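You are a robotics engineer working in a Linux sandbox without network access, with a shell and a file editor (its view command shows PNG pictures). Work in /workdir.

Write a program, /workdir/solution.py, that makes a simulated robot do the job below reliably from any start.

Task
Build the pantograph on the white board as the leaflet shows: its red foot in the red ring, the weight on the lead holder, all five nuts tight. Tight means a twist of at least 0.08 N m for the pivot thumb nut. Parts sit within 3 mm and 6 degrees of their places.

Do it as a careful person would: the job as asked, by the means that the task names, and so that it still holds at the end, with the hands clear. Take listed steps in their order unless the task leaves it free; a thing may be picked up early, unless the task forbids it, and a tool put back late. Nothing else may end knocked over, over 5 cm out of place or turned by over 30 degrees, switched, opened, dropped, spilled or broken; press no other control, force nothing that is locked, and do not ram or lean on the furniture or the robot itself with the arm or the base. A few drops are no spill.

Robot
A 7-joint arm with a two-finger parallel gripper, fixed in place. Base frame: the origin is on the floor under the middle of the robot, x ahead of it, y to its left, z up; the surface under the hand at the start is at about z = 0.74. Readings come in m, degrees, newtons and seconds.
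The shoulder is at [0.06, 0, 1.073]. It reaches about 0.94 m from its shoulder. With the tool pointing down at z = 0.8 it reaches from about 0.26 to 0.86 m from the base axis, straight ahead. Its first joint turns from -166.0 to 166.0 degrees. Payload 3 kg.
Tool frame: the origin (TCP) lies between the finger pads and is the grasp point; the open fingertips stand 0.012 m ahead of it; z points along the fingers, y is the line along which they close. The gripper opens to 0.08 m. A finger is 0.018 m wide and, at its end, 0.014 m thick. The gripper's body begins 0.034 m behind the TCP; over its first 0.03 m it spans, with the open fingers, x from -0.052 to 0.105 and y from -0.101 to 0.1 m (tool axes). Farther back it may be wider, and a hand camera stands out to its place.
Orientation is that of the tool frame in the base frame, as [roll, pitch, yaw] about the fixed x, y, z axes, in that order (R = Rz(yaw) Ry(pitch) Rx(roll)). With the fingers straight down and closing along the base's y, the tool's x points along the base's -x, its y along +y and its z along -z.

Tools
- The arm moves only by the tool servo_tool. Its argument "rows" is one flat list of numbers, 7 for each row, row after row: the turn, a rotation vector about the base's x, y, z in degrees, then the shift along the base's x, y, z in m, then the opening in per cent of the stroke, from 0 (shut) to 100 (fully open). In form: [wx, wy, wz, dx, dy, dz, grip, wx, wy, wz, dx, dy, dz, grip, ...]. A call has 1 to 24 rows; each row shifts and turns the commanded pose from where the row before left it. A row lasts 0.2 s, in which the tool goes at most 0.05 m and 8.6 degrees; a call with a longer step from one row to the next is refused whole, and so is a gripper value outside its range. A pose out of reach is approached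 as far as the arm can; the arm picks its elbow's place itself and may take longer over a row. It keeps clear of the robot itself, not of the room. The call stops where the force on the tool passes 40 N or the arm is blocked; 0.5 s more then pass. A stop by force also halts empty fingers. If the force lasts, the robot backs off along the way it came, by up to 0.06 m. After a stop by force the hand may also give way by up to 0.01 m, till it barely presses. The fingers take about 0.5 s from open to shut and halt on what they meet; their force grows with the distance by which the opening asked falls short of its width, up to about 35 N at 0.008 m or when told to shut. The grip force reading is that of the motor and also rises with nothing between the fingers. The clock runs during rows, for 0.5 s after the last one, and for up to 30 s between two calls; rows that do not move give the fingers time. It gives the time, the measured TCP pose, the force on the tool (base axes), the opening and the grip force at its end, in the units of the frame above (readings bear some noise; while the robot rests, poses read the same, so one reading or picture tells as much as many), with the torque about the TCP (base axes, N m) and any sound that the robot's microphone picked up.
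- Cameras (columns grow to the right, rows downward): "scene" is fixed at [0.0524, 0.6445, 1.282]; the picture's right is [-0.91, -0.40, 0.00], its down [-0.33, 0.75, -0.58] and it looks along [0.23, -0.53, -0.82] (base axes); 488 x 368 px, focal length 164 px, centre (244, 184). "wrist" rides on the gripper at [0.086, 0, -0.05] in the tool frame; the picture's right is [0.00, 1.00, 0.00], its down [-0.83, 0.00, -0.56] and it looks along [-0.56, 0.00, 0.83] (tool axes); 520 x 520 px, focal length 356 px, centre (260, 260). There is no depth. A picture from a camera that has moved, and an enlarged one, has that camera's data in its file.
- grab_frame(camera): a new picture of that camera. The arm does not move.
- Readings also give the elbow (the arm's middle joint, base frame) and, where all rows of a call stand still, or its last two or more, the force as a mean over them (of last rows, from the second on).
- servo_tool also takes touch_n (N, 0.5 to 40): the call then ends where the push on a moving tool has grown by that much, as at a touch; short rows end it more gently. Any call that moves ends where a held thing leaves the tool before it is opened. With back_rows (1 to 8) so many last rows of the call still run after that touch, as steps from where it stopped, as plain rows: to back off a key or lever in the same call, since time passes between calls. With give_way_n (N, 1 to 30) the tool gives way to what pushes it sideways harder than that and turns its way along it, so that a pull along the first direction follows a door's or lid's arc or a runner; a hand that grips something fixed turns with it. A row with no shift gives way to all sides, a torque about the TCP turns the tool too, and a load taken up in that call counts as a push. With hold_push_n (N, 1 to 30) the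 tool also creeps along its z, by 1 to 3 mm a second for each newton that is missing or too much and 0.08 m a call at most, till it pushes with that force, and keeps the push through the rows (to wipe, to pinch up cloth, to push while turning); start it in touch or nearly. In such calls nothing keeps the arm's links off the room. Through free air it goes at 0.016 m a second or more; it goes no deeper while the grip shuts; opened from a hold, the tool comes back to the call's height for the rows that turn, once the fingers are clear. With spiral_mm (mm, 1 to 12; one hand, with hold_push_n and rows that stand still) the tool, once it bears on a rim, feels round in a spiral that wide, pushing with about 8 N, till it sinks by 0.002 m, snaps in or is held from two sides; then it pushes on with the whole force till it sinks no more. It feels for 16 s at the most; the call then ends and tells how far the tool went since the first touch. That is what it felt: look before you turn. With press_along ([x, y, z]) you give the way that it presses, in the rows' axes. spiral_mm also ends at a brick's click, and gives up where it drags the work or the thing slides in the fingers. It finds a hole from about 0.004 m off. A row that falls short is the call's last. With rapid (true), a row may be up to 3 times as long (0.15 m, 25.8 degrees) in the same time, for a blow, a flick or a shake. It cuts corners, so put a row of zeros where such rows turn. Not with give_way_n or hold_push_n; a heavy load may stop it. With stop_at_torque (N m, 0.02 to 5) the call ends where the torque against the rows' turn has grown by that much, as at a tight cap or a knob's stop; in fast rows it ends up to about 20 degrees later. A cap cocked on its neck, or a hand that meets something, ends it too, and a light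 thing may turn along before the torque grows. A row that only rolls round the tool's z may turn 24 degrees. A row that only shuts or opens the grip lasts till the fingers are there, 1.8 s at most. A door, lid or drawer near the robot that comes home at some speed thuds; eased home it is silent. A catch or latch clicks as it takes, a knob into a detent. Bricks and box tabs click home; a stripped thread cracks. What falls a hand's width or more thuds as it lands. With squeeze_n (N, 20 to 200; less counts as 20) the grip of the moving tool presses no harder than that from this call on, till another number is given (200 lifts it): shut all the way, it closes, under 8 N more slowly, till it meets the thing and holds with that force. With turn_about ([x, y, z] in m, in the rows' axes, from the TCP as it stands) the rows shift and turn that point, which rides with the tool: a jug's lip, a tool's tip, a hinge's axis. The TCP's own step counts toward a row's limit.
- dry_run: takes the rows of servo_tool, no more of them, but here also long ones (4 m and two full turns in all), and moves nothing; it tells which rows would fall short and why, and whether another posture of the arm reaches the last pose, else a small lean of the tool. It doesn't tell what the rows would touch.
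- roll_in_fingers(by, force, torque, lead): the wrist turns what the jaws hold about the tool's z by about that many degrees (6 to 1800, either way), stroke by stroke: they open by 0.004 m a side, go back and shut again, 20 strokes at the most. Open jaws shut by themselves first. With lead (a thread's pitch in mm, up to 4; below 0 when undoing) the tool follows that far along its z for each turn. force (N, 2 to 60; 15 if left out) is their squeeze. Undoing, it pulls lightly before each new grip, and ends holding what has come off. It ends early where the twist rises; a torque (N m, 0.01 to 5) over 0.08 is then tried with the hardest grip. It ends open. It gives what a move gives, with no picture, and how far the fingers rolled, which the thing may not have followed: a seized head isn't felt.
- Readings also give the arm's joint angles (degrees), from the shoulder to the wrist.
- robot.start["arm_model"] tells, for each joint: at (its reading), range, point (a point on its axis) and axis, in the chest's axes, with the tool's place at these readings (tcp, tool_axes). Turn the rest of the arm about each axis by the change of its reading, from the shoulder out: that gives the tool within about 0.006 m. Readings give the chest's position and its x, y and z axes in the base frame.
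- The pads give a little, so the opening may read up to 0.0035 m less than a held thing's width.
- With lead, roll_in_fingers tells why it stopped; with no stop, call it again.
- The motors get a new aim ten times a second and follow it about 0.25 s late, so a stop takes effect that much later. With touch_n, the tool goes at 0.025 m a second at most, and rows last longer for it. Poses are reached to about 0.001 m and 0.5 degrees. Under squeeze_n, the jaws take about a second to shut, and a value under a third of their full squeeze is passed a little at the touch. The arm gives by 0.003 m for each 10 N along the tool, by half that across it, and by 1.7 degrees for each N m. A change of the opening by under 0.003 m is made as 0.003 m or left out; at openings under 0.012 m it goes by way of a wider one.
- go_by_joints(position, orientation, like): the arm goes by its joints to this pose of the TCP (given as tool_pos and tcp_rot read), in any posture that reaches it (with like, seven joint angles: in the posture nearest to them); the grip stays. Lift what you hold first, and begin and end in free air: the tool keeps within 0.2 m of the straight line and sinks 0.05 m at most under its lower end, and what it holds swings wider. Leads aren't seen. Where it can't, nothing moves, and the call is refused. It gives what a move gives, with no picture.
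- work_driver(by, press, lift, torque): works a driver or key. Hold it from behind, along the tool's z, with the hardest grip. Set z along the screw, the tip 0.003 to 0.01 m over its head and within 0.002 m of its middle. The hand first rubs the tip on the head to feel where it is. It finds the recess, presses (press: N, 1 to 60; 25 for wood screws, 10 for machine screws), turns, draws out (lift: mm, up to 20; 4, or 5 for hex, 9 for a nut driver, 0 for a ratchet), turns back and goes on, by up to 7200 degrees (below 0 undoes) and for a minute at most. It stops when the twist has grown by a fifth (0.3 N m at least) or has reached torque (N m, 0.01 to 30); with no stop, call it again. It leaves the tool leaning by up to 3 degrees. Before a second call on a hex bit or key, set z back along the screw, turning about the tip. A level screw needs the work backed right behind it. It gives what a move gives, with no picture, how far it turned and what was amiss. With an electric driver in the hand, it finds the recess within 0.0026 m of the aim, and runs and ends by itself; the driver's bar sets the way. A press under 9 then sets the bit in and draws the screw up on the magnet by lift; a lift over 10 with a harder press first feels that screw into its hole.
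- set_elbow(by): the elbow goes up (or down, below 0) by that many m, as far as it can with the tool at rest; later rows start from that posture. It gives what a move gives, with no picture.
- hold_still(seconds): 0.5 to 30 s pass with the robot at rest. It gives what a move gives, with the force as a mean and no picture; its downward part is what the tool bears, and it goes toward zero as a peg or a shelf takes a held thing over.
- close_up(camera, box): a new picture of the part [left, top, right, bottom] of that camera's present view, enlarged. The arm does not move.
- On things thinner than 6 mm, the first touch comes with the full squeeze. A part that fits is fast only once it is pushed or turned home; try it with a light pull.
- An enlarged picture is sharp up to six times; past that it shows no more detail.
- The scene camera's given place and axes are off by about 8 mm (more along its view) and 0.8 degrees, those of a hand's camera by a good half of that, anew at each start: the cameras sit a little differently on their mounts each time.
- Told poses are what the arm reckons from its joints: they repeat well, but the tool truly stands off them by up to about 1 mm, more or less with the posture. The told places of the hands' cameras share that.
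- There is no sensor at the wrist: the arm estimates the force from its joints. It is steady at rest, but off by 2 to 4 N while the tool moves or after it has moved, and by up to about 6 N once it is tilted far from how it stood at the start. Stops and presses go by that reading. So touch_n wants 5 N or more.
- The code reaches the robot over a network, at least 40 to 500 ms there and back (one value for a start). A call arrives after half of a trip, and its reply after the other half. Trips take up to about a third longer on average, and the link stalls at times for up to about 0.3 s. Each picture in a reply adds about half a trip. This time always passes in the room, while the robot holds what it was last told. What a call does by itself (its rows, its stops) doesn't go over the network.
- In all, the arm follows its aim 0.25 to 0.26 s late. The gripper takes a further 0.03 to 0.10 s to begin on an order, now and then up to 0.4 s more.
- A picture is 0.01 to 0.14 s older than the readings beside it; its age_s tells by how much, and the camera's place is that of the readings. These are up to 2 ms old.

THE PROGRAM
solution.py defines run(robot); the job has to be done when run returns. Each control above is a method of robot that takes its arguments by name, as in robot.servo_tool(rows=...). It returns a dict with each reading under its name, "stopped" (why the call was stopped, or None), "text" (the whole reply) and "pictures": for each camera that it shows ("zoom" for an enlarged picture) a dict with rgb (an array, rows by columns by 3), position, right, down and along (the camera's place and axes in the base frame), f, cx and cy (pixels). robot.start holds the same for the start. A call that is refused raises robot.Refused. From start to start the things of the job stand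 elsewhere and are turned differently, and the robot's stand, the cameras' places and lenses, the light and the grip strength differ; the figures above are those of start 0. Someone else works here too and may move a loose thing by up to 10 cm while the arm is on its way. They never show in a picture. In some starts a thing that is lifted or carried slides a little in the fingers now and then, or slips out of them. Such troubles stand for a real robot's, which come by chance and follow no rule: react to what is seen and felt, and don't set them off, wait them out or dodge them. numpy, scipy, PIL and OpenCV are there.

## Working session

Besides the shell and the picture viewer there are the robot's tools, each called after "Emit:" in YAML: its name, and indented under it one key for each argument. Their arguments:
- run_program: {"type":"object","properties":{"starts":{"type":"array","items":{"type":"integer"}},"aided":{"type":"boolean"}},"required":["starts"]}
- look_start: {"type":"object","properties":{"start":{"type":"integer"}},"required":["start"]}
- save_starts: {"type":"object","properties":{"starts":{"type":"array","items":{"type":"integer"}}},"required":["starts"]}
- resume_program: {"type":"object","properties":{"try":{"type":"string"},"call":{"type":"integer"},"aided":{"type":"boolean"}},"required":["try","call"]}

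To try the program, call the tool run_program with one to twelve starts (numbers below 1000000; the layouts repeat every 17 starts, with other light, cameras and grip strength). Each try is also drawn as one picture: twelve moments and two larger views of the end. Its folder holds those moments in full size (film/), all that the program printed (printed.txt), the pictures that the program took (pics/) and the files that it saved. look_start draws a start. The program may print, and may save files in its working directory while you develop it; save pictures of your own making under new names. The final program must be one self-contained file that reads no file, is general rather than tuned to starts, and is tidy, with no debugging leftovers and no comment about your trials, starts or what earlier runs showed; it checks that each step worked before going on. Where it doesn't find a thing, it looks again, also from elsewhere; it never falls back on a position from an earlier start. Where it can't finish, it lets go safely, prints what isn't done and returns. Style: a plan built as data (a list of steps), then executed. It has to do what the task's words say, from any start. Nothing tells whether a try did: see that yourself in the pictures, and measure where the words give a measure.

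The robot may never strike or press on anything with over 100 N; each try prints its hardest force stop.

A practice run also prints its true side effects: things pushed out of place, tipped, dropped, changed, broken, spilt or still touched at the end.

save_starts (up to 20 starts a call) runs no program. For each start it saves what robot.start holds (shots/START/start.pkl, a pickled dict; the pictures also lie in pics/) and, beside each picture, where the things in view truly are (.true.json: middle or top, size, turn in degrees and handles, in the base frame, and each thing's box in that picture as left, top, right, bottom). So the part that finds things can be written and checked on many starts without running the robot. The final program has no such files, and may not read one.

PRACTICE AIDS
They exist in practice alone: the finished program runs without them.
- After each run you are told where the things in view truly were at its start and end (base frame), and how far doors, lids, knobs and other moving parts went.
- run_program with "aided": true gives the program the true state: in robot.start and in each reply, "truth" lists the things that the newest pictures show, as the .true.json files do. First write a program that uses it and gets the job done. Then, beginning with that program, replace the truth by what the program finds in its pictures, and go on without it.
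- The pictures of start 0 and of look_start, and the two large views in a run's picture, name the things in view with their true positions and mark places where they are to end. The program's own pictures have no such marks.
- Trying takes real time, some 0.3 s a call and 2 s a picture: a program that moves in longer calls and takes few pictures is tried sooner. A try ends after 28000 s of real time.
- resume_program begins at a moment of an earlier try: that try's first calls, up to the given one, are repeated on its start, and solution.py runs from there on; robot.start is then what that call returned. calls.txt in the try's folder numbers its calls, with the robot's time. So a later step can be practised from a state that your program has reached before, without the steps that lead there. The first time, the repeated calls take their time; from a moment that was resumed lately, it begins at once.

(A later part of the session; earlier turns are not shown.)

```bash
cd /workdir && grep -v '^   #' runs/020_start35/trace.txt | cut -c1-190 | head -110
```

```text
outline None 0.43
outline 0 0.25
outline 30 0.91
calibrated [639.57 -80.38 758.87] -89.96 [ 86.69   1.93 -41.29] [-0.15 -0.35 -0.16]
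touched 0.299 [639.56 -80.39 759.16] -89.95 [ 86.55   1.95 -41.68] [-0.1  -0.36 -0.17]
stock [('long dark bar', 1.4, 250, 0), ('long pale bar', 1.4, -236, 87), ('short dark bar', 1.4, 315, -60), ('short pale bar', 1.1, -314, -60), ('nut', 1.8, 317, 122), ('weight', 1.7, 373, 1
STEP long pale bar on the post
001 inspect long pale bar fit 0.72 at [-235.5  -33.3   -0.8] yaw 89.86 tilt 0.1 ERR [1.  0.1 0.7] yaw -0.09 tilt 0
002 before grasp long pale bar fit 0.73 at [-236.5  -33.4   -0.6] yaw 89.74 tilt 0.2 d [-0.13  0.66 -0.04] [ 0.02  0.09 -0.13] ERR [ 0.4 -0.   0.7] yaw -0.22 tilt 0
003 in hand long pale bar fit 0.92 at [-237.5  -33.3   16.2] yaw 89.55 tilt 0.3 d [-0.43  0.03 -0.53] [ 0.04  0.08 -0.2 ] ERR [-0.2  0.1  0.4] yaw 0.59 tilt 0
004 seat post fit 0.87 at [-155.1  -74.6    0.6] yaw -0.00 tilt 0.1 d [-0.08  0.38  0.62] [-0.06  0.12  0.  ]
005 in hand long pale bar fit 0.93 at [-155.5  -74.2   31.1] yaw 49.84 tilt 0.2 d [ 0.05 -0.18 -0.13] [-0.09 -0.06 -0.07] ERR [ 0.2 -0.1  0.1] yaw -0.12 tilt 0
hover miss [-0.09 -0.38 14.69] [ 0.15 -0.16  0.07]
lowered 0.3
006 in hand long pale bar fit 0.84 at [-154.6  -74.7    9.4] yaw 49.87 tilt 0.4 d [-0.29  0.11 -0.53] [0.01 0.49 0.06] ERR [ 0.1 -0.4 -0.7] yaw -0.08 tilt 0
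007 seated long pale bar fit 0.63 at [-154.9  -74.9    8.9] yaw 49.91 tilt 0.2 d [-0.1  -0.03  0.52] [0.01 0.17 0.14] ERR [-0.2 -0.6  0.2] yaw -0.04 tilt 0
STEP short pale bar with its red foot in the ring
008 inspect short pale bar fit 0.67 at [-315.2 -119.2   -1.1] yaw 89.96 tilt 0.2 ERR [0.3 0.1 0.6] yaw 0.01 tilt 0
009 before grasp short pale bar fit 0.78 at [-315.1 -119.8   -1.1] yaw 89.95 tilt 0.2 d [-0.54 -0.03  0.09] [ 0.02 -0.   -0.  ] ERR [ 0.3 -0.5  0.6] yaw 0.00 tilt 0
010 in hand short pale bar fit 0.75 at [-314.9 -119.9   18.4] yaw 89.74 tilt 1.3 d [-0.17  0.13 -0.81] [ 0.55  1.41 -0.38] ERR [ 0.9 -0.4  0.7] yaw -0.22 tilt 0
011 seat ring fit 0.96 at [ -0.2 -74.7   0.2] yaw -0.00 tilt 0.1 d [-0.15  0.33  0.16] [-0.04  0.03  0.  ]
012 in hand short pale bar fit 0.79 at [ -0.  -75.1  23.7] yaw 50.08 tilt 0.4 d [ 0.06 -0.    0.  ] [-0.2  -0.1   0.11] ERR [-0.1 -0.5 -0.3] yaw 0.13 tilt 2
hover miss [0.04 0.6  6.58] [ 0.15 -0.14 -0.3 ]
lowered 0.3
013 in hand short pale bar fit 0.86 at [  0.3 -74.3  11.7] yaw 50.02 tilt 1.1 d [ 0.31 -0.04  0.6 ] [-0.16  0.51  0.28] ERR [ 0.3 -0.6  0.2] yaw 0.07 tilt 1
014 seated short pale bar fit 0.54 at [  0.3 -74.5   8.3] yaw 50.30 tilt 0.2 d [0.4  0.25 0.51] [-0.09 -0.21  0.42] ERR [-0.  -0.7  0.2] yaw 0.35 tilt 0
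STEP washer on the left stud
015 inspect washer fit 0.81 at [-384.9   15.7   -2. ] yaw 0.00 tilt 0.0 ERR [ 0.4 -0.   0.2] tilt 0
016 before grasp washer fit 0.98 at [-384.7   15.8   -2.2] yaw 0.00 tilt 0.0 d [ 0.19  0.04 -0.15] [-0.   -0.02  0.  ] ERR [0.6 0.  0. ] tilt 0
017 in hand washer fit 0.96 at [-385.4   15.5   16.4] yaw -179.99 tilt 0.7 d [0.02 0.31 0.65] [-0.69  0.23  0.  ] ERR [ 1.  -0.3  0.5] tilt 2
018 seat stud fit 0.76 at [-77.1  16.9   0.2] yaw -0.00 tilt 0.1 d [0.38 0.28 0.2 ] [-0.08  0.05  0.  ]
019 in hand washer fit 0.88 at [-77.7  16.5  42.7] yaw -134.74 tilt 0.7 d [-0.01  0.08 -0.03] [-0.56  0.43  0.  ] ERR [ 0.7 -1.   0.8] tilt 2
hover miss [ 0.25 -0.52 18.76] [ 0.03  0.11 -0.14]
lowered 3.5
020 seated washer fit 0.91 at [-77.3  16.6  14.7] yaw -135.00 tilt 0.1 d [ 0.36  0.09 -0.35] [0.02 0.07 0.  ] ERR [ 0.1 -0.9 -0.2] tilt 0
STEP washer on the top stud
021 inspect washer fit 0.79 at [-385.1   75.8   -2. ] yaw 0.00 tilt 0.0 ERR [0.2 0.1 0.2] tilt 0
022 before grasp washer fit 0.98 at [-385.    75.7   -2.1] yaw 0.00 tilt 0.0 d [ 0.09 -0.14 -0.09] [-0.01 -0.01  0.  ] ERR [ 0.3 -0.1  0.1] tilt 0
023 in hand washer fit 0.95 at [-384.5   76.    16.9] yaw 164.98 tilt 0.8 d [ 0.25  0.3  -0.18] [-0.58  0.52  0.  ] ERR [ 0.8 -0.8  1.1] tilt 2
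024 seat stud fit 0.74 at [  0.  108.8   0.8] yaw 0.00 tilt 0.1 d [-0.04  0.56  0.81] [-0.02 -0.11 -0.  ]
025 in hand washer fit 0.87 at [  0.4 109.4  43.2] yaw 44.91 tilt 0.6 d [ 0.3  -0.01 -0.17] [-0.59  0.59  0.  ] ERR [ 0.7 -0.   0.3] tilt 1
hover miss [-0.59  0.34 18.68] [ 0.1   0.31 -0.1 ]
lowered 3.5
026 seated washer fit 0.94 at [  0.4 109.1  15. ] yaw 45.00 tilt 0.1 d [ 0.54 -0.1   0.  ] [ 0.04  0.12 -0.  ] ERR [ 0.7 -0.3  0.2] tilt 0
STEP washer on the right stud
027 inspect washer fit 0.68 at [-385.   -44.5   -2. ] yaw 0.00 tilt 0.0 ERR [ 0.4 -0.2  0.2] tilt 0
028 before grasp washer fit 0.95 at [-385.   -44.3   -2.1] yaw 0.00 tilt 0.0 d [-0.01  0.14 -0.09] [-0.02 -0.02  0.  ] ERR [ 0.4 -0.1  0.1] tilt 0
029 in hand washer fit 0.97 at [-385.   -44.4   16.3] yaw 134.89 tilt 0.7 d [0.36 0.26 0.62] [-0.7  -0.02  0.  ] ERR [ 0.4 -0.2  0.5] tilt 2
030 seat stud fit 0.78 at [77.2 17.7  0.4] yaw -0.00 tilt 0.1 d [-0.26  1.09  0.36] [-0.11  0.03 -0.  ]
031 in hand washer fit 0.91 at [76.6 18.  43. ] yaw -134.73 tilt 0.5 d [-0.03  0.09 -0.03] [-0.61  0.01  0.  ] ERR [ 0.  -0.4  0.2] tilt 2
TROUBLE the washer has slid in the fingers
STEP washer on the right stud
032 inspect washer fit 0.82 at [-385.3  -43.4   -2. ] yaw 0.00 tilt 0.0 ERR [0.1 0.8 0.2] tilt 0
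033 before grasp washer fit 0.98 at [-385.1  -44.    -2.1] yaw 0.00 tilt 0.0 d [ 0.21 -0.58 -0.06] [-0. -0.  0.] ERR [0.3 0.3 0.1] tilt 0
034 in hand washer fit 0.97 at [-385.1  -43.8   16. ] yaw 150.14 tilt 0.7 d [0.09 0.16 0.66] [-0.65  0.37  0.  ] ERR [ 0.3 -0.6  0.1] tilt 1
035 seat stud fit 0.76 at [77.4 18.   0.5] yaw 0.00 tilt 0.2 d [-0.13  1.44  0.47] [-0.09 -0.17  0.  ]
036 in hand washer fit 0.93 at [78.  17.4 42.6] yaw 44.76 tilt 0.9 d [ 0.08 -0.02 -0.08] [-0.53  0.63  0.  ] ERR [0.4 0.  0.8] tilt 1
TROUBLE the washer has slid in the fingers
STEP washer on the right stud
037 inspect washer fit 0.88 at [-384.8  -44.    -2. ] yaw 0.00 tilt 0.0 ERR [0.7 0.3 0.2] tilt 0
038 before grasp washer fit 0.98 at [-384.8  -44.    -2. ] yaw 0.00 tilt 0.0 d [-0.04 -0.04 -0.04] [0. 0. 0.] ERR [0.6 0.2 0.1] tilt 0
039 in hand washer fit 0.97 at [-385.6  -44.    16.1] yaw 135.05 tilt 0.4 d [0.06 0.19 0.08] [-0.02  0.42  0.  ] ERR [0.8 0.3 0.3] tilt 0
040 seat stud fit 0.78 at [77.3 17.9  0.5] yaw -0.00 tilt 0.1 d [-0.27  1.26  0.52] [ 0.01 -0.11 -0.  ]
041 in hand washer fit 0.93 at [77.1 17.5 42.8] yaw 45.10 tilt 0.8 d [ 0.02 -0.04 -0.06] [ 0.08  0.76 -0.  ] ERR [ 0.5  0.1 -0. ] tilt 0
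hover miss [-0.07 -0.   19.13] [0.05 0.28 0.09]
lowered 3.5
042 seated washer fit 0.96 at [77.3 18.4 15. ] yaw 45.00 tilt 0.1 d [0.44 0.29 0.01] [-0.01  0.06  0.  ] ERR [0.7 0.  0.2] tilt 0
STEP washer on the red stud
043 inspect washer fit 0.74 at [-385.  -104.4   -2. ] yaw 0.00 tilt 0.0 ERR [ 0.5 -0.2  0.2] tilt 0
044 before grasp washer fit 0.98 at [-385.  -104.2   -2. ] yaw -0.00 tilt 0.0 d [-0.02  0.17  0.04] [-0.  0. -0.] ERR [0.5 0.  0.2] tilt 0
045 in hand washer fit 0.96 at [-384.9 -104.2   16.6] yaw 150.09 tilt 0.8 d [-0.26  0.15  0.6 ] [-0.62  0.46  0.  ] ERR [0.5 0.  0.7] tilt 1
046 seat stud fit 0.79 at [  0.1 -74.5   1. ] yaw -0.00 tilt 0.1 d [0.09 0.5  1.01] [ 0.02 -0.12  0.  ]
047 in hand washer fit 0.88 at [  0.3 -74.1  43.1] yaw 44.64 tilt 0.6 d [ 0.06  0.03 -0.06] [-0.56  0.59  0.  ] ERR [-0.3 -0.5  0.3] tilt 1
TROUBLE the washer has slid in the fingers
STEP washer on the red stud
048 inspect washer fit 0.79 at [-385.3 -104.3   -2. ] yaw 0.00 tilt 0.0 ERR [ 0.2 -0.   0.2] tilt 0
049 before grasp washer fit 0.98 at [-385.1 -104.5   -2.1] yaw 0.00 tilt 0.0 d [ 0.14 -0.19 -0.06] [-0. -0.  0.] ERR [ 0.3 -0.2  0.1] tilt 0
050 in hand washer fit 0.93 at [-385.4 -104.2   17.2] yaw 150.26 tilt 0.7 d [0.36 0.25 0.81] [-0.65  0.36  0.  ] ERR [0.  0.  0.4] tilt 2
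051 seat stud fit 0.75 at [  0.3 -74.1   0.5] yaw -0.00 tilt 0.1 d [0.29 0.88 0.49] [ 0.11 -0.05  0.  ]
052 in hand washer fit 0.83 at [  1.2 -74.9  42.4] yaw 45.01 tilt 0.6 d [ 0.03  0.02 -0.03] [-0.59  0.39  0.  ] ERR [ 0.6 -0.3  0.6] tilt 2
TROUBLE the washer has slid in the fingers
STEP washer on the red stud
053 inspect washer fit 0.74 at [-386. -104.   -2.] yaw 0.00 tilt 0.0 ERR [0.5 0.2 0.2] tilt 0
054 before grasp washer fit 0.98 at [-385.7 -104.    -2. ] yaw 0.00 tilt 0.0 d [ 0.3   0.06 -0.03] [-0.    0.01  0.  ] ERR [0.8 0.3 0.1] tilt 0
055 in hand washer fit 0.88 at [-385.8 -103.7   17.1] yaw 135.16 tilt 0.4 d [0.01 0.29 0.76] [-0.54  0.05  0.  ] ERR [-0.4 -0.4  0.3] tilt 3
056 seat stud fit 0.77 at [  0.4 -74.    0.6] yaw -0.00 tilt 0.1 d [0.36 0.94 0.58] [ 0.04 -0.12 -0.  ]
057 in hand washer fit 0.80 at [  0.  -74.   42.9] yaw 44.68 tilt 0.4 d [ 0.05  0.04 -0.08] [-0.5   0.11  0.  ] ERR [0.5 0.5 1.1] tilt 3
TROUBLE the washer has slid in the fingers
STEP washer on the red stud
registered 0.18 [ 0.33  0.45 -0.  ]
058 review long pale bar fit 0.77 at [-154.7  -74.8    8. ] yaw 50.04 tilt 0.2 d [ 0.35  0.44 -0.35] [0.01 0.17 0.26] ERR [ 0.1  0.2 -0.7] yaw 0.02 tilt 0
059 review short pale bar fit 0.77 at [  0.4 -74.8   8. ] yaw 50.57 tilt 0.2 d [0.38 0.69 0.22] [-0.09 -0.21  0.8 ] ERR [ 0.2 -0.5 -0.1] yaw 0.55 tilt 0
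060 review washer fit 0.98 at [-77.4  17.   14.9] yaw -135.00 tilt 0.1 d [ 0.11  0.35 -0.07] [   0.11   -0.01 -135.  ] ERR [0.3 0.  0.1] tilt 0
061 review washer fit 0.94 at [  0.1 109.   14.9] yaw 42.03 tilt 0.1 d [ 0.12  0.76 -0.08] [-0.    0.13 42.03] ERR [0.9 0.  0.1] tilt 0
062 review washer fit 0.94 at [77.  18.4 15. ] yaw 45.00 tilt 0.1 d [-0.51  1.77 -0.03] [-0.03  0.06 45.  ] ERR [0.7 0.4 0.1] tilt 0
aside [0.99 1.53]
063 before grasp short pale bar fit 0.80 at [  0.3 -74.6   8. ] yaw 50.48 tilt 0.2 d [0.09 0.13 0.03] [ 0.01  0.02 -0.09] ERR [ 0.1 -0.3 -0.1] yaw 0.46 tilt 0
registered 0.18 [-0.17 -0.06 -0.  ]
064 review long pale bar fit 0.74 at [-154.5  -74.7    8. ] yaw 50.13 tilt 0.2 d [ 0.55  0.59 -0.36] [0.01 0.18 0.35] ERR [-0.   0.4 -0.7] yaw 0.10 tilt 0
065 review short pale bar fit 0.77 at [  0.1 -74.6   8. ] yaw 49.68 tilt 0.2 d [0.33 0.1  0.21] [-0.08 -0.19 -0.09] ERR [ 0.4  0.1 -0.1] yaw -0.34 tilt 0
066 review washer fit 0.98 at [-77.4  17.   14.9] yaw -134.98 tilt 0.1 d [ 0.08  0.4  -0.09] [   0.13   -0.04 -134.98] ERR [0.1 0.  0.1] tilt 0
067 review washer fit 0.95 at [  0.1 109.   15. ] yaw 39.86 tilt 0.1 d [ 0.06  0.79 -0.04] [ 0.01  0.13 39.86] ERR [ 0.6 -0.   0.1] tilt 0
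068 review washer fit 0.96 at [78.1 17.  15. ] yaw 45.00 tilt 0.1 d [ 0.62  0.37 -0.03] [-0.03  0.07 45.  ] ERR [ 0.7 -0.1  0.1] tilt 0
aside [1.33 0.19]
069 inspect washer fit 0.78 at [-385.4 -104.8   -2. ] yaw 0.00 tilt 0.0 ERR [1.1 0.3 0.2] tilt 0
070 before grasp washer fit 0.98 at [-385.8 -105.    -2. ] yaw 0.00 tilt 0.0 d [-0.39 -0.23 -0.04] [-0.  0.  0.] ERR [0.7 0.1 0.1] tilt 0
071 in hand washer fit 0.94 at [-385.5 -104.5   16.7] yaw 150.02 tilt 0.8 d [0.44 0.19 0.86] [-0.66 -0.06  0.  ] ERR [-0.1 -0.4  0.8] tilt 2
072 seat stud fit 0.78 at [ -0.  -75.    1.2] yaw -0.00 tilt 0.1 d [-0.07 -0.01  1.16] [ 0.05 -0.09 -0.  ]
073 in hand washer fit 0.87 at [ -0.  -74.8  42.4] yaw 45.04 tilt 0.8 d [ 0.02  0.04 -0.03] [-0.64  0.    0.  ] ERR [0.5 0.2 0.6] tilt 2
TROUBLE the washer has slid in the fingers
```

```bash
cd /workdir && cat dev/src/d_shapes.py; sed -n 1,203p dev/src/e_fit.py
```

```text
# ---------------------------------------------------------------------------------------------
# Shapes of the parts
# ---------------------------------------------------------------------------------------------

@dataclass(frozen=True, eq=False)
class Shape:
    """A part in its own frame: z is up from its underside, x runs along a bar from its first hole or stud."""
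    name: str
    middle: tuple
    slabs: tuple = ()    # x from, x to, half width, z from, z to
    drums: tuple = ()    # x, radius, z from, z to
    circles: tuple = ()  # x, radius, z, weight
    width: float = 0.0   # between the fingers
    colour: str = ""
    marks: tuple = ()    # x, radius, z and colour of rings that tell its ends apart
    top: float = 0.0     # height of its top face over the floor, as it lies in the kit
    grip: float = 0.0    # how far ahead of the TCP its middle is held

    def hides(self, eye, points, skin=0.2):
        """Whether the part's own body lies on the line of sight to each point."""
        rays = points - eye + 1e-9
        hidden = np.zeros(len(points), bool)
        for x0, x1, half, z0, z1 in self.slabs:
            a = (np.array([x0, -half, z0]) + skin - eye) / rays
            b = (np.array([x1, half, z1]) - skin - eye) / rays
            enter, leave = np.minimum(a, b).max(1), np.maximum(a, b).min(1)
            hidden |= (enter < leave) & (enter < 1) & (leave > 0)
        for x, radius, z0, z1 in self.drums:
            start = eye[:2] - [x, 0]
            square = (rays[:, :2] ** 2).sum(1)
            nearest = -(rays[:, :2] @ start) / square
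            spread = nearest ** 2 - (start @ start - (radius - skin) ** 2) / square
            half = np.sqrt(spread.clip(0))
            a, b = (z0 + skin - eye[2]) / rays[:, 2], (z1 - skin - eye[2]) / rays[:, 2]
            enter, leave = np.maximum(nearest - half, np.minimum(a, b)), np.minimum(nearest + half, np.maximum(a, b))
            hidden |= (enter < leave) & (enter < 1) & (leave > 0)
        return hidden

    def edges(self, eye):
        """Points, directions and weights of the edges that show from this eye."""
        pieces = []

        def line(a, b, spacing, outward=None):
            a, b = np.array(a, float), np.array(b, float)
            count = int(np.clip(np.linalg.norm(b - a) / spacing, 2, 60))
            points = a + (np.arange(count)[:, None] + 0.5) / count * (b - a)
            points, weight = points[~self.hides(eye, points)], 1.0
            if outward is not None:
                normal = unit(np.cross(b - a, a - eye))
                normal *= np.sign(normal @ outward)
                if (normal * outward).min() < -1e-9:
                    normal, weight = unit(outward), 0.5
                points = points + ROUNDING * (normal - outward)
            pieces.append(np.c_[points, np.tile([*unit(b - a), weight], (len(points), 1))])

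        for x0, x1, half, z0, z1 in self.slabs:
            for z, up in ((z0, -1), (z1, 1)):
                for x, side in ((x0, -1), (x1, 1)):
                    line((x0, side * half, z), (x1, side * half, z), 4.0, np.array([0, side, up]))
                    line((x, 1 - half, z), (x, half - 1, z), 2.0, np.array([side, 0, up]))
        for x, radius, z0, z1 in self.drums:
            distance = np.hypot(eye[0] - x, eye[1])
            if distance > 0.25 * abs(eye[2] - z1) + radius:
                for side in (-1, 1):
                    foot = [x, 0, 0] + radius * towards(
                        bearing(eye[:2] - [x, 0]) + side * np.degrees(np.arccos(radius / distance)))
                    line(foot + z0 * UP, foot + z1 * UP, 1.5)
        for x, radius, z, weight in self.circles:
            angles = np.linspace(0, 2 * np.pi, int(12 + 3 * radius), endpoint=False)
            c, s, one = np.cos(angles), np.sin(angles), np.ones(len(angles))
            circle = np.c_[x + radius * c, radius * s, z * one, -s, c, 0 * one, weight * one]
            pieces.append(circle[~self.hides(eye, circle[:, :3])])
        edges = np.concatenate(pieces)
        return edges[:, :3], edges[:, 3:6], edges[:, 6]

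    def boxes(self):
        return np.array([((x0, -half, z0), (x1, half, z1)) for x0, x1, half, z0, z1 in self.slabs]
                        + [((x - r, -r, z0), (x + r, r, z1)) for x, r, z0, z1 in self.drums], float)

    @lru_cache(maxsize=None)
    def hull(self, spacing=4.0):
        """Points all over the part's outside."""
        points = []
        for x0, x1, half, z0, z1 in self.slabs:
            points.append(box_points((x0, -half, z0), (x1, half, z1), spacing))
        for x, radius, z0, z1 in self.drums:
            points += [ring(x, share * radius, z) for share in (0.4, 1)
                       for z in np.linspace(z0, z1, int((z1 - z0) / spacing) + 2)]
        return np.concatenate(points)


def ring(x, radius, z):
    return np.array([x, 0, z]) + radius * np.array([towards(angle) for angle in range(0, 360, 20)])


def box_points(low, high, spacing):
    axes = [np.linspace(a, b, int(np.ceil(abs(b - a) / spacing)) + 1) for a, b in zip(low, high)]
    points = np.stack(np.meshgrid(*axes), -1).reshape(-1, 3)
    return points[((points == low) | (points == high)).any(1)]


BAR_THICK, ROUNDING, STUD_TOP = 7.0, 1.2, 23.0


def stud_circles(x, base=BAR_THICK, top=STUD_TOP):
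    return (x, 3.0, max(base, top - 8), 0.7), (x, 3.0, top - 1.5, 1.0), (x, 1.9, top, 1.0)


def hole_circles(x, radius, top, weight=1.5):
    return (x, radius, top, weight), (x, radius, 0.0, weight)


LONG_PALE = Shape(
    "long pale bar", (120, 0, 3.5), width=22.0, grip=2.5, colour="pale", top=15.0, marks=((120, 1.5, 19, "grey"), (240, 1.5, 19, "grey")),
    slabs=((-11, 251, 11, 0, 7),),
    drums=((120, 3, 7, 21.3), (240, 3, 7, 21.3), (120, 9, -8, 0), (240, 9, -8, 0)),
    circles=hole_circles(0, 3.4, 7) + stud_circles(120) + stud_circles(240))
SHORT_PALE = Shape(
    "short pale bar", (60, 0, 3.5), width=22.0, grip=2.5, colour="pale", top=15.0, marks=((0, 8, 7, "red"), (120, 1.5, 19, "grey")),
    slabs=((-11.3, 11.3, 11.3, -0.2, 7.2), (11.3, 131, 11, 0, 7)),
    drums=((0, 3, 7, 21.3), (120, 3, 7, 21.3), (0, 5, -8, 0), (120, 9, -8, 0)),
    circles=stud_circles(0) + stud_circles(120))
LONG_DARK = Shape(
    "long dark bar", (120, 0, 3.5), width=22.0, grip=3.5, colour="dark", top=28.0, marks=((240, 8, 18, "brass"),),
    slabs=((-11, 253, 11, 0, 7),),
    drums=((240, 9.5, -6, 18), (214, 5, -19, 0)),
    circles=hole_circles(0, 3.4, 7) + hole_circles(120, 3.4, 7)
    + ((240, 9.5, 18, 1.0), (240, 6.3, 18, 1.0), (240, 9.5, 7, 1.0)))
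SHORT_DARK = Shape(
    "short dark bar", (60, 0, 3.5), width=22.0, grip=3.5, colour="dark", top=19.0,
    slabs=((-11, 131, 11, 0, 7),),
    circles=hole_circles(0, 3.4, 7) + hole_circles(120, 3.4, 7))
WASHER = Shape(
    "washer", (0, 0, 2), width=19.0, grip=7.5, colour="black", top=12.0, drums=((0, 9.5, 0, 4),),
    circles=((0, 9.5, 0, 1.0), (0, 9.5, 4, 1.0)) + hole_circles(0, 3.3, 4, 0.7))
NUT = Shape(
    "nut", (0, 0, 7), width=24.0, grip=6.5, colour="brass", top=12.0,
    drums=((0, 11.9, 3.7, 11.3), (0, 11.2, 3, 12), (0, 7, 0, 3)),
    circles=((0, 11.3, 12, 1.0), (0, 11.8, 3.5, 1.0), (0, 7, 0, 1.0)) + hole_circles(0, 3.25, 12))
WEIGHT = Shape(
    "weight", (0, 0, 6), width=28.0, grip=7.5, colour="grey", top=12.0, drums=((0, 14, 0, 12),),
    circles=((0, 14, 0, 0.6), (0, 14, 12, 1.0)) + hole_circles(0, 4.35, 12))
HOLDER = Shape(
    "lead holder", (0, 0, 48), width=12.0, grip=6.0, colour="blue", top=48.0,
    drums=((0, 6, 10, 57), (0, 4, 57, 78), (0, 2, 0, 10)),
    circles=((0, 6, 56.5, 1.0), (0, 4, 57.5, 0.5), (0, 4, 73, 1.0), (0, 3.6, 79, 1.0)))

# What the parts go onto. Each stands on the board's plane, and its middle is the point to look at.
POST_SEAT = Shape(
    "post", (0, 0, 12), drums=((0, 12, 0, 2), (0, 9, 2, 8), (0, 3, 8, 18.3)),
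    circles=((0, 12, 2, 1.0), (0, 9, 8, 1.0)) + stud_circles(0, 8, 20))
RING_SEAT = Shape(
    "ring", (0, 0, 4), drums=((0, 8.5, 0, 4),), circles=((0, 8.5, 0, 0.7), (0, 8.5, 4, 1.0), (0, 5.6, 4, 1.0)))
BARE_STUD = Shape("stud", (0, 0, 24), drums=((0, 3, 15, 29.3),), circles=stud_circles(0, 15, 31))
WASHER_STUD = Shape(
    "stud with its washer", (0, 0, 24), drums=((0, 9.5, 15, 19), (0, 3, 19, 29.3)),
    circles=((0, 9.5, 19, 0.4), (0, 9.5, 15, 0.4)) + stud_circles(0, 19, 31))
STUD_TIP = Shape("stud in its hole", (0, 0, 28), drums=((0, 3, 26, 29.3),), circles=stud_circles(0, 26, 31))
POST_TIP = Shape("post in its hole", (0, 0, 17), drums=((0, 3, 15, 18.3),), circles=stud_circles(0, 15, 20))
SLEEVE = Shape(
    "sleeve", (0, 0, 35), drums=((0, 9.5, 26, 37),), circles=((0, 9.5, 37, 1.0), (0, 6.3, 37, 1.0), (0, 9.5, 26, 0.7)))
HOLDER_TOP = Shape(
    "lead holder's top", (0, 0, 70), drums=((0, 6, 48, 57), (0, 4, 57, 78)), circles=HOLDER.circles)


# ---------------------------------------------------------------------------------------------
# Fitting shapes to pictures
# ---------------------------------------------------------------------------------------------

def colour_boost(log):
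    """Stresses changes of hue over those of light and shade."""
    grey = log.mean(-1, keepdims=True)
    return ((grey + 2.5 * (log - grey)) / np.sqrt(3)).astype(np.float32)


def edge_field(image, blur, faint=0.07):
    """The doubled direction of the edge at each pixel; its length nears 1 for any clear edge."""
    smooth = cv2.GaussianBlur(image, (0, 0), blur)
    scale = 2.5 * np.hypot(blur, 1.0) / 8
    gx, gy = scale * cv2.Sobel(smooth, -1, 1, 0), scale * cv2.Sobel(smooth, -1, 0, 1)
    xx, yy, xy = (gx * gx).sum(-1), (gy * gy).sum(-1), (gx * gy).sum(-1)
    return (np.dstack([xx - yy, 2 * xy]) / (xx + yy + faint ** 2)[..., None]).astype(np.float32)


def field_of(view, blur):
    blur = round(float(np.clip(blur, 0.7, 8)) * 2) / 2
    if blur not in view.fields:
        view.fields[blur] = edge_field(colour_boost(view.log), blur)
    return view.fields[blur]


def doubled(normals):
    return np.stack([normals[..., 0] ** 2 - normals[..., 1] ** 2, 2 * normals[..., 0] * normals[..., 1]], -1)


def pixels_per_mm(view, points):
    return view.focal / np.maximum((points - view.eye) @ view.camera[:3, 2], 20.0)


def visible_edges(view, shape, place):
    """The shape's edges that this view shows: points in its own frame, in the kit's, directions and weights."""
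    local, directions, weights = shape.edges(apply(inverse(place), view.eye))
    points = apply(place, local)
    shown = view.sees(points, 3) & ~view.behind_blockers(points)
    return local[shown], points[shown], directions[shown] @ place[:3, :3].T, weights[shown]


def edge_scores(view, shape, place, offsets, tolerance):
    """How well the shape's edges lie on the picture's, from -1 to 1, for each shift of the shape."""
    _, points, directions, weights = visible_edges(view, shape, place)
    if len(points) < 8:
        return np.zeros(len(offsets))
    field = field_of(view, 0.5 * tolerance * np.median(pixels_per_mm(view, points)))
    wanted = doubled(image_normals(view, points, directions)[2]) * weights[:, None]
    return np.einsum("ijk,jk->i", sample(field, view.project(points + offsets[:, None])), wanted) / weights.sum()


def nearest_edges(view, points, directions, reach):
    """The clearest edge within reach of each point: where it is, its normal and how much it counts."""
    pixels, along, normals = image_normals(view, points, directions)
    scale = pixels_per_mm(view, points)
    span = np.maximum(reach * scale, 2.0)
    steps = np.linspace(-1, 1, 33)
    smooth = view.smooth(np.clip(np.median(span) / 8, 0.7, 3.0))
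    across = pixels[:, None] + (span[:, None] * steps)[..., None] * normals[:, None]
    half = np.maximum(span / 8, 1.0)[:, None, None] * normals[:, None]
    side = np.maximum(0.25 * scale, 1.0)[:, None, None] * along[:, None]
    change = sum(sample(smooth, across + half + k * side) - sample(smooth, across - half + k * side) for k in (-1, 0, 1))
    strength = np.linalg.norm(change, axis=-1) / 3
    crest = np.zeros(strength.shape, bool)
    crest[:, 1:-1] = (strength[:, 1:-1] >= strength[:, :-2]) & (strength[:, 1:-1] > strength[:, 2:])
    merit = crest * np.sqrt(strength) * np.exp(-0.8 * steps ** 2)
    index = merit.argmax(1)
    contrast = (crest * strength)[np.arange(len(index)), index]
    offset = span * (peak_offsets(strength, index) / 16 - 1)
    return pixels + offset[:, None] * normals, normals, contrast ** 2 / (contrast ** 2 + 0.04 ** 2)


def moved(place, pivot, x):
    """The pose after a shift and a turn about the pivot, both in the shape's own axes."""
    rotation = turn(x[3:])
    return place @ pose(x[:3] + pivot - rotation @ pivot, rotation)


def refine(views, shape, place, doubt, reaches=(1.6, 1.0, 0.6, 0.4), expected=None):
    """Draws the shape onto the nearest edges. Doubt is how far it may shift and turn from the expected pose."""
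    pivot, doubt = np.array(shape.middle, float), np.asarray(doubt, float)
    expected = place if expected is None else expected
    change = inverse(expected) @ place
    x = np.r_[apply(change, pivot) - pivot, turn_of(change[:3, :3])]
    for reach in reaches:
        place, seen = moved(expected, pivot, x), []
        for view in views:
            local, points, directions, weights = visible_edges(view, shape, place)
            if len(points) >= 8:
                pixels, normals, clear = nearest_edges(view, points, directions, reach)
                scale = pixels_per_mm(view, points)
                seen.append((view, local, pixels, normals / scale[:, None], weights * clear / (0.15 ** 2 + scale ** -2)))
        if not seen:
            break

        def misses(y):
            there = moved(expected, pivot, y)
            return np.concatenate([((v.project(apply(there, p)) - q) * n).sum(1) for v, p, q, n, _ in seen])

        weights = np.concatenate([s[4] for s in seen])
        for _ in range(4):
            miss = misses(x)
            slope = np.stack([(misses(x + 0.01 * e) - miss) / 0.01 for e in np.eye(6)], 1)
            trust = weights / (1 + (miss / (0.35 * reach)) ** 2) ** 2
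            x = x - np.linalg.solve(slope.T @ (slope * trust[:, None]) + np.diag(doubt ** -2.0),
                                    slope.T @ (miss * trust) + x / doubt ** 2)
    return moved(expected, pivot, x)


def agreement(views, shape, place, tolerance=0.3):
    """The share of the shape's edges that have a like edge of the pictures right on them."""
    hits = total = 0.0
    for view in views:
        _, points, directions, weights = visible_edges(view, shape, place)
        if len(points) >= 8:
            scale = pixels_per_mm(view, points)
            found, normals, clear = nearest_edges(view, points, directions, 2 * tolerance)
            miss = np.linalg.norm(found - view.project(points), axis=1) / np.maximum(tolerance * scale, 1.0)
            aligned = (sample(field_of(view, 0.2 * np.median(scale)), found[None])[0] * doubled(normals)).sum(1)
            hits += (weights * clear * np.exp(-0.5 * miss ** 4) * (2.5 * aligned).clip(0, 1)).sum()
            total += weights.sum()
    return hits / max(total, 15.0)


def lattice(extents, step, axes=np.eye(3)):
    """Shifts by whole steps, up to these extents either way along the axes."""
    ticks = [step * np.arange(-(extent // step), extent // step + 1) for extent in extents]
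    return np.stack(np.meshgrid(*ticks), -1).reshape(-1, 3) @ axes.T


def best_shift(views, shape, place, offsets, step):
    scores = sum(edge_scores(view, shape, place, offsets, step) for view in views)
    return scores.max(), shifted(place, offsets[scores.argmax()])


def best_fit(views, shape, coarse, doubt, step, tries, expected=None):
    """Refines the best few of the scored poses. Returns the one that agrees best with the views, and how well."""
    coarse = sorted(coarse, key=lambda entry: -entry[0])[:tries]
    reaches = [reach for reach in (4.0, 2.5, 1.6, 1.0, 0.6, 0.4) if reach <= 2 * step]
    fits = [refine(views, shape, guess, doubt, reaches, expected) for _, guess in coarse]
    scores = [agreement(views, shape, fit) for fit in fits]
    return fits[int(np.argmax(scores))], max(scores)


def locate_near(views, shape, expected, extents, doubt, swings=(0,)):
    """The shape's pose within the extents of the expected one, along the kit's axes, and its agreement."""
    guesses = [posed(shape, apply(expected, shape.middle), turn(swing * UP) @ expected[:3, :3]) for swing in swings]
    coarse = [best_shift(views, shape, guess, lattice(extents, 0.8), 0.8) for guess in guesses]
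    return best_fit(views, shape, coarse, doubt, 0.8, 3, expected)


def locate(views, shape, guesses, across, along, doubt, step=1.0, tries=3):
    """The pose near one of the guesses, across and along the line of sight, that fits best, and its agreement."""
    outline = apply(guesses[0], shape.hull(20.0))
    views = sorted(views, key=lambda view: -round(view.sees(outline).mean(), 1))

    def sight(place):
        ray = unit(apply(place, shape.middle) - views[0].eye)
        side = unit(np.cross(views[0].camera[:3, 1], ray))
        return np.array([side, np.cross(ray, side), ray]).T

    coarse = []
    for guess in guesses:
        guess = best_shift(views[:1], shape, guess, lattice((across, across, 0), step, sight(guess)), step)[1]
        coarse.append(best_shift(views, shape, guess, lattice((step, 0, along), step, sight(guess)), step))
    return best_fit(views, shape, coarse, doubt, step, tries)


def locate_in_hand(view, shape, hold):
    """The pose of a part that may have slid and tipped between the pads since it sat there so, and its agreement."""
    pads = apply(inverse(hold), (0, 0, shape.grip))

    def tipped(turns):
        return [moved(view.tool @ hold, pads, np.r_[0, 0, 0, turned]) for turned in turns]

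    sideways = (0, 0, 1) if shape.slabs else (4, 0, 0)
    near = locate([view], shape, tipped([(0, 0, 0)]), 2.4, 0, [1.5, 1, 0.5, 0.5, 2, 0.5], 0.8, 1)
    if near[1] > 0.78:
        return near
    offsets = lattice((10, 1, 10), 1.0, view.tool[:3, :3])
    coarse = [best_shift([view], shape, guess, offsets, 1.0) for guess in tipped((0, p, 0) for p in range(-30, 31, 2))]
    coarse += [best_shift([view], shape, guess, lattice((3, 2, 3), 1.0, view.tool[:3, :3]), 1.0)
               for guess in tipped(k * np.array(sideways) + (0, p, 0) for k in (-1, 1) for p in (-2, 0, 2))]
    far = best_fit([view], shape, coarse, [4, 1, 4, 2, 6, 1], 1.0, 6)
    return far if far[1] > near[1] + 0.05 else near


def upright(axis):
    """The least turn that takes the z axis to this axis."""
    hinge = np.cross(UP, axis)
    return turn(angle_between(UP, axis) * (unit(hinge) if np.linalg.norm(hinge) > 1e-6 else np.array([1.0, 0, 0])))


def posed(shape, middle, rotation):
    return pose(np.asarray(middle) - rotation @ np.array(shape.middle, float), rotation)


def all_directions(count):
    z = 1 - 2 * np.arange(count) / (count - 1)
    return [np.sqrt(1 - h * h) * towards(137.508 * k) + h * UP for k, h in enumerate(z)]
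```

```bash
cd /workdir && grep -h -i -E "left the|slid|slip|thud|sound" runs/020_start*/trace.txt | grep '^   #' | cut -c1-60,150-420 | head -20; echo; for s in 38 43 44 42; do echo == $s; grep -B3 "not in the fingers" runs/020_start$s/trace.txt | cut -c1-330 | head -12; done
```

```text
   # 479 1129.0 servo_tool {'rows': 17} [ 18.9 128.5 112.5] the held thing left the tool; the commanded pose is now the measured one
   # 530 1225.0 servo_tool {'rows': 23} [-45.6  38.4  67. ] : the held thing left the tool; the commanded pose is now the measured one
   # 77 139.8 servo_tool {'rows': 24} [-202.5 -120.1   47. ]w 8: the held thing left the tool; the commanded pose is now the measured one
   # 209 317.8 servo_tool {'rows': 24} [-245.7   15.2   63.57: the held thing left the tool; the commanded pose is now the measured one
   # 823 1194.3 servo_tool {'rows': 12} [280.8 -14.8  34.2]  11: the held thing left the tool; the commanded pose is now the measured one
   # 130 198.0 servo_tool {'rows': 1} [-385.5   75.4   46.1]ow 1: the held thing left the tool; the commanded pose is now the measured one
   # 47 96.0 servo_tool {'rows': 3} [-250.2  -41.5   21.7] hthe held thing left the tool; the commanded pose is now the measured one
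   # 95 161.4 servo_tool {'rows': 16} [-220.6  -81.8   40. ]w 5: the held thing left the tool; the commanded pose is now the measured one
   # 414 654.3 servo_tool {'rows': 15} [-61.8 -52.4  75.3] hthe held thing left the tool; the commanded pose is now the measured one

== 38
010 in hand short pale bar fit 0.84 at [-289.3  -40.4   17. ] yaw -109.13 tilt 1.0 d [ 0.04 -0.04  0.18] [0.19 0.43 0.38] ERR [-0.3  1.3  1.4] yaw -0.28 tilt 1
   # 76 137.5 servo_tool {'rows': 1} [-315.1 -113.6   42.3] h-109.5 l0.6 F [0.6, -0.1, -2.4] T [-0.01, -0.09, 0.12] w 0.0211 29.6 q7 -137.0 
   # 77 139.8 servo_tool {'rows': 24} [-202.5 -120.1   47. ] h-161.4 l0.6 F [0.7, 0.9, 0.4] T [-0.15, -0.01, 0.09] w 0.0 22.4 q7 -104.0 stopped in row 8: the held thing left the tool; the commanded pose is now the measured one
TROUBLE the short pale bar is not in the fingers
== 43
   # 128 196.6 servo_tool {'rows': 3} [-385.2   76.    25.5] h-209.9 l0.3 F [-0.8, 0.0, -1.4] T [-0.15, -0.05, -0.05] w 0.017 44.0 q7 -41.7 
023 in hand washer fit 0.91 at [-385.2   75.4   16.5] yaw 149.93 tilt 0.7 d [0.41 0.58 0.21] [-0.42 -0.07  0.  ] ERR [0.5 0.2 0.8] tilt 2
   # 130 198.0 servo_tool {'rows': 1} [-385.5   75.4   46.1] h-210.1 l0.3 F [0.0, 0.3, -1.4] T [-0.01, -0.08, -0.04] w 0.0 33.8 q7 -42.0 stopped in row 1: the held thing left the tool; the commanded pose is now the measured one
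TROUBLE the washer is not in the fingers
== 44
   # 45 93.2 servo_tool {'rows': 5, 'touch_n': 8} [-250.2  -40.8    3.7] h89.9 l0.3 F [2.6, 0.8, -0.2] T [-0.14, 0.32, 0.11] w 0.0354 0.0 q7 12.3 
   # 46 94.5 servo_tool {'rows': 1} [-250.2  -41.     3.7] h89.9 l0.3 F [2.8, 0.8, -0.3] T [-0.12, 0.29, 0.12] w 0.0211 39.8 q7 12.3 
   # 47 96.0 servo_tool {'rows': 3} [-250.2  -41.5   21.7] h89.8 l0.3 F [1.0, 1.3, -0.3] T [-0.03, 0.03, -0.23] w 0.0 27.4 q7 12.4 stopped in row 3: the held thing left the tool; the commanded pose is now the measured one
TROUBLE the long pale bar is not in the fingers
--
012 in hand short pale bar fit 0.83 at [-331.2  -48.4   16.2] yaw -72.58 tilt 0.3 d [ 0.28 -0.47 -0.34] [-0.11 -0.11 -0.12] ERR [0.  0.8 1.5] yaw 0.29 tilt 0
   # 94 159.8 servo_tool {'rows': 1} [-318.3  -88.7   32.9] h-252.5 l0.4 F [1.9, 0.2, -1.5] T [-0.07, 0.29, -0.16] w 0.0209 40.0 q7 10.1 
   # 95 161.4 servo_tool {'rows': 16} [-220.6  -81.8   40. ] h-220.1 l0.4 F [2.5, 1.5, -0.7] T [-0.25, 0.33, -0.07] w 0.0 27.6 q7 -29.8 stopped in row 5: the held thing left the tool; the commanded pose is now the measured one
TROUBLE the short pale bar is not in the fingers
--
   # 412 650.7 servo_tool {'rows': 3} [-386.2   75.    25.7] h75.0 l0.1 F [0.6, -1.2, -1.2] T [0.31, 0.16, 0.04] w 0.0176 40.0 q7 13.0 
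081 in hand washer fit 0.95 at [-386.2   75.    16.6] yaw 74.82 tilt 0.2 d [0.11 0.5  0.75] [-0.01 -0.09 -0.  ] ERR [0.1 0.8 1.3] tilt 0
== 42
STEP washer on the left stud
   # 208 313.9 servo_tool {'rows': 6} [-78.4  17.2 109.8] h-135.0 l0.2 F [-0.5, -1.9, -0.1] T [0.02, 0.14, 0.02] w 0.018 33.9 q7 -119.7 
   # 209 317.8 servo_tool {'rows': 24} [-245.7   15.2   63.5] h-258.2 l0.3 F [0.0, 0.4, 1.0] T [-0.19, 0.23, 0.01] w 0.0 26.3 q7 7.6 stopped in row 17: the held thing left the tool; the commanded pose is now the measured one
TROUBLE the washer is not in the fingers
```

```bash
cd /workdir && grep -A32 "not in the fingers" runs/020_start38/trace.txt | sed -E 's/ F \[.*q7/ q7/' | cut -c1-210 | head -60
```

```text
TROUBLE the short pale bar is not in the fingers
STEP short pale bar with its red foot in the ring
   # 78 141.0 servo_tool {'rows': 1} [-202.3 -120.1   47. ] h-161.2 l0.6 q7 -104.1 
   # 79 143.2 servo_tool {'rows': 7} [-202.5 -120.2  110.5] h-161.2 l0.5 q7 -69.0 
   # 80 144.7 servo_tool {'rows': 1} [-202.5 -120.3  110.3] h-161.2 l0.5 q7 -69.2 
   # 81 146.8 servo_tool {'rows': 6} [-214.2 -129.2  160.3] h-149.2 l29.9 q7 -42.1 
   # 83 152.1 servo_tool {'rows': 15} [-202.3 -123.8  125.4] h-236.3 l0.2 q7 8.5 
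011 inspect short pale bar fit 0.34 at [-163.9  -71.6    8.4] yaw -147.73 tilt 0.4 ERR [ 2.1  4.4 -2.3] yaw 1.12 tilt 12
   # 85 154.4 servo_tool {'rows': 1} [-202.6 -123.7  125.3] h-236.0 l0.2 q7 8.4 
   # 86 156.2 servo_tool {'rows': 4} [-194.3 -138.4  231.8] h-235.8 l27.7 q7 5.5 
   # 88 158.0 servo_tool {'rows': 3} [-192.4  -57.   231.4] h-242.1 l27.9 q7 -3.6 
stock [('long dark bar', 1.5, 250, 0), ('short dark bar', 1.4, 315, -60), ('nut', 1.7, 362, 144), ('nut', 1.7, 364, 46), ('nut', 1.6, 341, -175), ('nut', 1.6, 384, -120), ('weight', 1.4, 368, -31), ('nut', 1.2,
   # 90 163.6 servo_tool {'rows': 1} [-192.5  -57.1  231.6] h-242.1 l27.7 q7 -3.5 
   # 91 165.0 servo_tool {'rows': 3} [-232.9  -79.1  171. ] h-236.1 l30.4 q7 -8.8 
   # 93 168.1 servo_tool {'rows': 4} [-201.2 -124.   125.1] h-236.2 l0.1 q7 9.6 
012 inspect short pale bar fit 0.41 at [-164.3  -73.6   11.7] yaw -148.39 tilt 5.3 ERR [ 1.   2.7 -4.3] yaw 0.46 tilt 12
   # 95 170.4 servo_tool {'rows': 1} [-201.8 -124.3  125.1] h-236.2 l0.3 q7 9.5 
   # 96 172.8 servo_tool {'rows': 8} [-414.  -118.1  231.4] h-217.6 l27.8 q7 -9.9 
   # 98 175.7 servo_tool {'rows': 8} [-418.    93.5  231.3] h-187.3 l28.0 q7 -48.0 
   # 100 178.7 servo_tool {'rows': 9} [-165.9   60.1  231.5] h-207.1 l28.0 q7 -42.5 
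   # 102 181.3 servo_tool {'rows': 6} [-166.7 -102.5  231.4] h-199.2 l28.2 q7 -21.8 
   # 104 184.8 servo_tool {'rows': 11} [145.6 -92.  231.6] h-247.2 l28.1 q7 -12.2 
   # 106 187.4 servo_tool {'rows': 6} [142.9  67.6 231.2] h-240.5 l28.2 q7 -48.2 
   # 108 190.5 servo_tool {'rows': 9} [398.8 109.2 231.2] h-260.3 l27.9 q7 -54.4 
   # 110 193.4 servo_tool {'rows': 8} [ 403.3 -111.   230.9] h84.6 l27.6 q7 -53.5 
stock [('long dark bar', 1.6, 250, 0), ('short dark bar', 1.5, 315, -59), ('nut', 1.8, 363, 145), ('nut', 1.5, 343, -177), ('nut', 1.3, 322, 56), ('washer', 1.3, -385, -45), ('washer', 1.2, -385, 15), ('washer'
   # 112 211.4 servo_tool {'rows': 1} [ 403.4 -110.4  231.5] h84.7 l27.7 q7 -53.4 
   # 113 217.2 servo_tool {'rows': 24} [-279.9   62.6  231.8] h-198.7 l28.4 q7 -52.4 
   # 114 218.5 servo_tool {'rows': 2} [-337.9   77.3  231.1] h-192.8 l28.2 q7 -53.7 
   # 116 220.9 servo_tool {'rows': 6} [-339.1  -87.1  231.3] h-182.2 l28.0 q7 -42.2 
   # 118 226.6 servo_tool {'rows': 22} [321.3 -71.8 231.4] h-265.6 l28.4 q7 -14.7 
   # 120 229.2 servo_tool {'rows': 6} [318.   88.5 231.5] h-255.8 l28.3 q7 -16.1 
stock [('washer', 1.0, 0, -74), ('nut', 0.7, 0, -76), ('long dark bar', 1.5, 251, 1), ('short dark bar', 1.3, 316, -59), ('short pale bar', 1.1, -216, -106), ('nut', 1.7, 343, -175), ('nut', 1.7, 365, 46), ('we
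```

View /workdir/runs/020_start38/film.png

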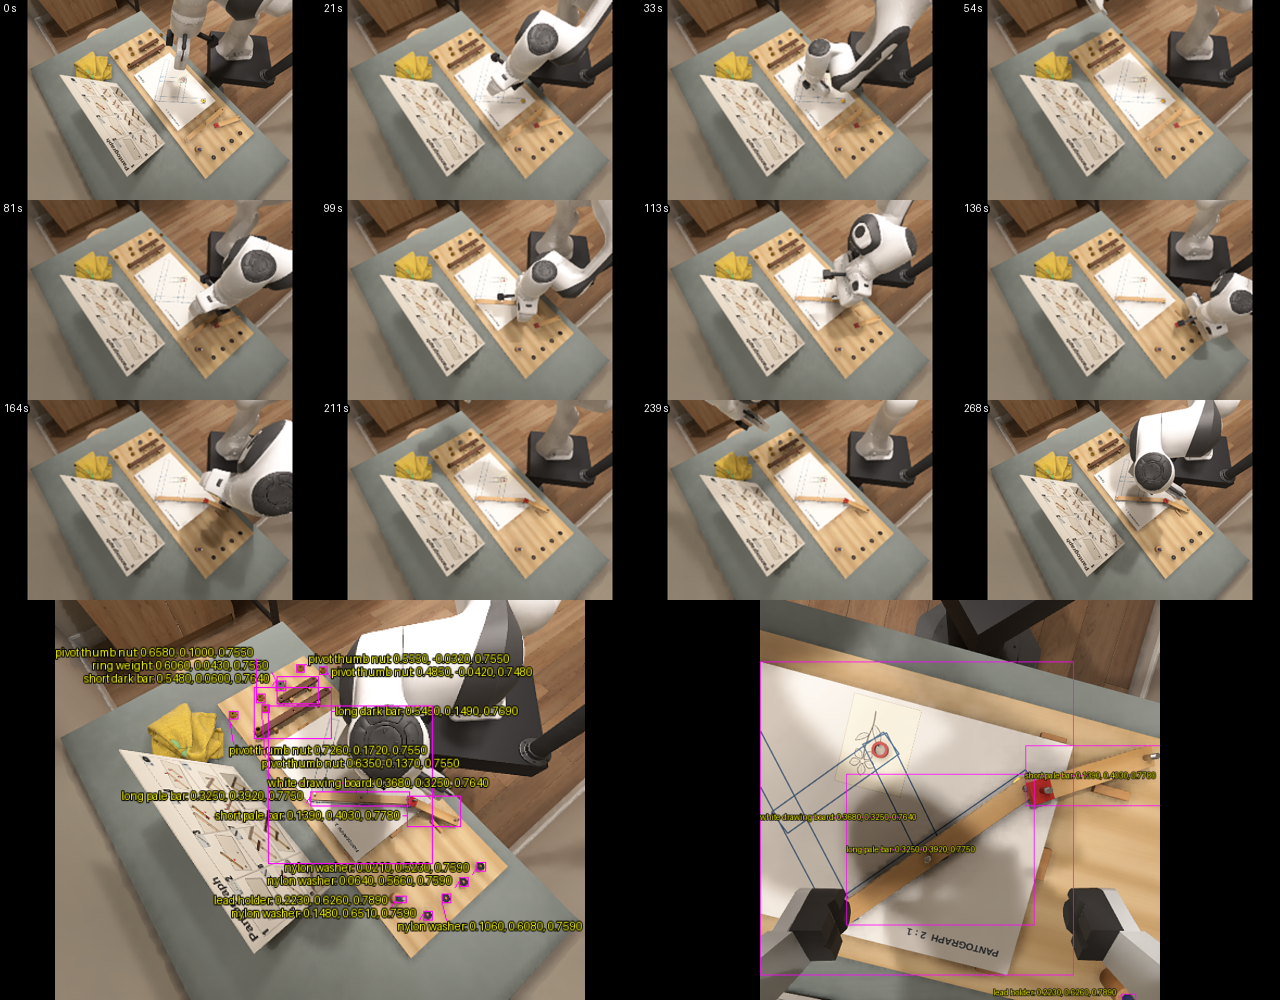

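```bash
cd /workdir && grep -B4 -A3 -m3 "out of reach" runs/020_start38/trace.txt | sed -E 's/ F \[.*q7/ q7/' | cut -c1-260 | head -30; tail -12 runs/020_start38/calls.txt | cut -c1-250
```

```text
   # 118 226.6 servo_tool {'rows': 22} [321.3 -71.8 231.4] h-265.6 l28.4 q7 -14.7 
   # 120 229.2 servo_tool {'rows': 6} [318.   88.5 231.5] h-255.8 l28.3 q7 -16.1 
stock [('washer', 1.0, 0, -74), ('nut', 0.7, 0, -76), ('long dark bar', 1.5, 251, 1), ('short dark bar', 1.3, 316, -59), ('short pale bar', 1.1, -216, -106), ('nut', 1.7, 343, -175), ('nut', 1.7, 365, 46), ('weight', 1.7, 369, -31), ('nut', 1.6, 323, 56), ('wa
   # 122 238.6 servo_tool {'rows': 1} [317.3  88.1 230.8] h-255.9 l28.4 q7 -16.0 
   # 123 242.4 servo_tool {'rows': 20} [-103.3  -49.4  184.1] h-207.6 l29.3 q7 -8.7 out of reach, approached as far as the arm can: row 15 (row 15: joint 1 at its end (1 is at the shoulder); short by 0.003 m and 0.0 degrees)
TROUBLE the hand did not get there: out of reach
STEP short pale bar with its red foot in the ring
   # 124 243.4 servo_tool {'rows': 1} [-103.2  -49.6  184.2] h-207.6 l29.2 q7 -8.7 
   # 125 244.4 servo_tool {'rows': 6} [-105.5  -50.6  184.3] h-207.6 l29.1 q7 -9.9 out of reach, approached as far as the arm can: row 1 (row 1: joint 1 at its end (1 is at the shoulder); short by 0.012 m and 1.0 degrees)
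TROUBLE the hand did not get there: out of reach
STEP short pale bar with its red foot in the ring
   # 126 245.5 servo_tool {'rows': 1} [-105.4  -50.6  184.2] h-207.6 l29.1 q7 -9.8 
134 255.6 s servo_tool
135 256.6 s servo_tool
136 257.6 s servo_tool
137 258.6 s servo_tool
138 260.4 s servo_tool
139 260.7 s grab_frame
140 262.1 s servo_tool
141 263.9 s servo_tool
142 264.9 s servo_tool
143 265.9 s servo_tool
144 267.0 s servo_tool
145 268.1 s servo_tool
```

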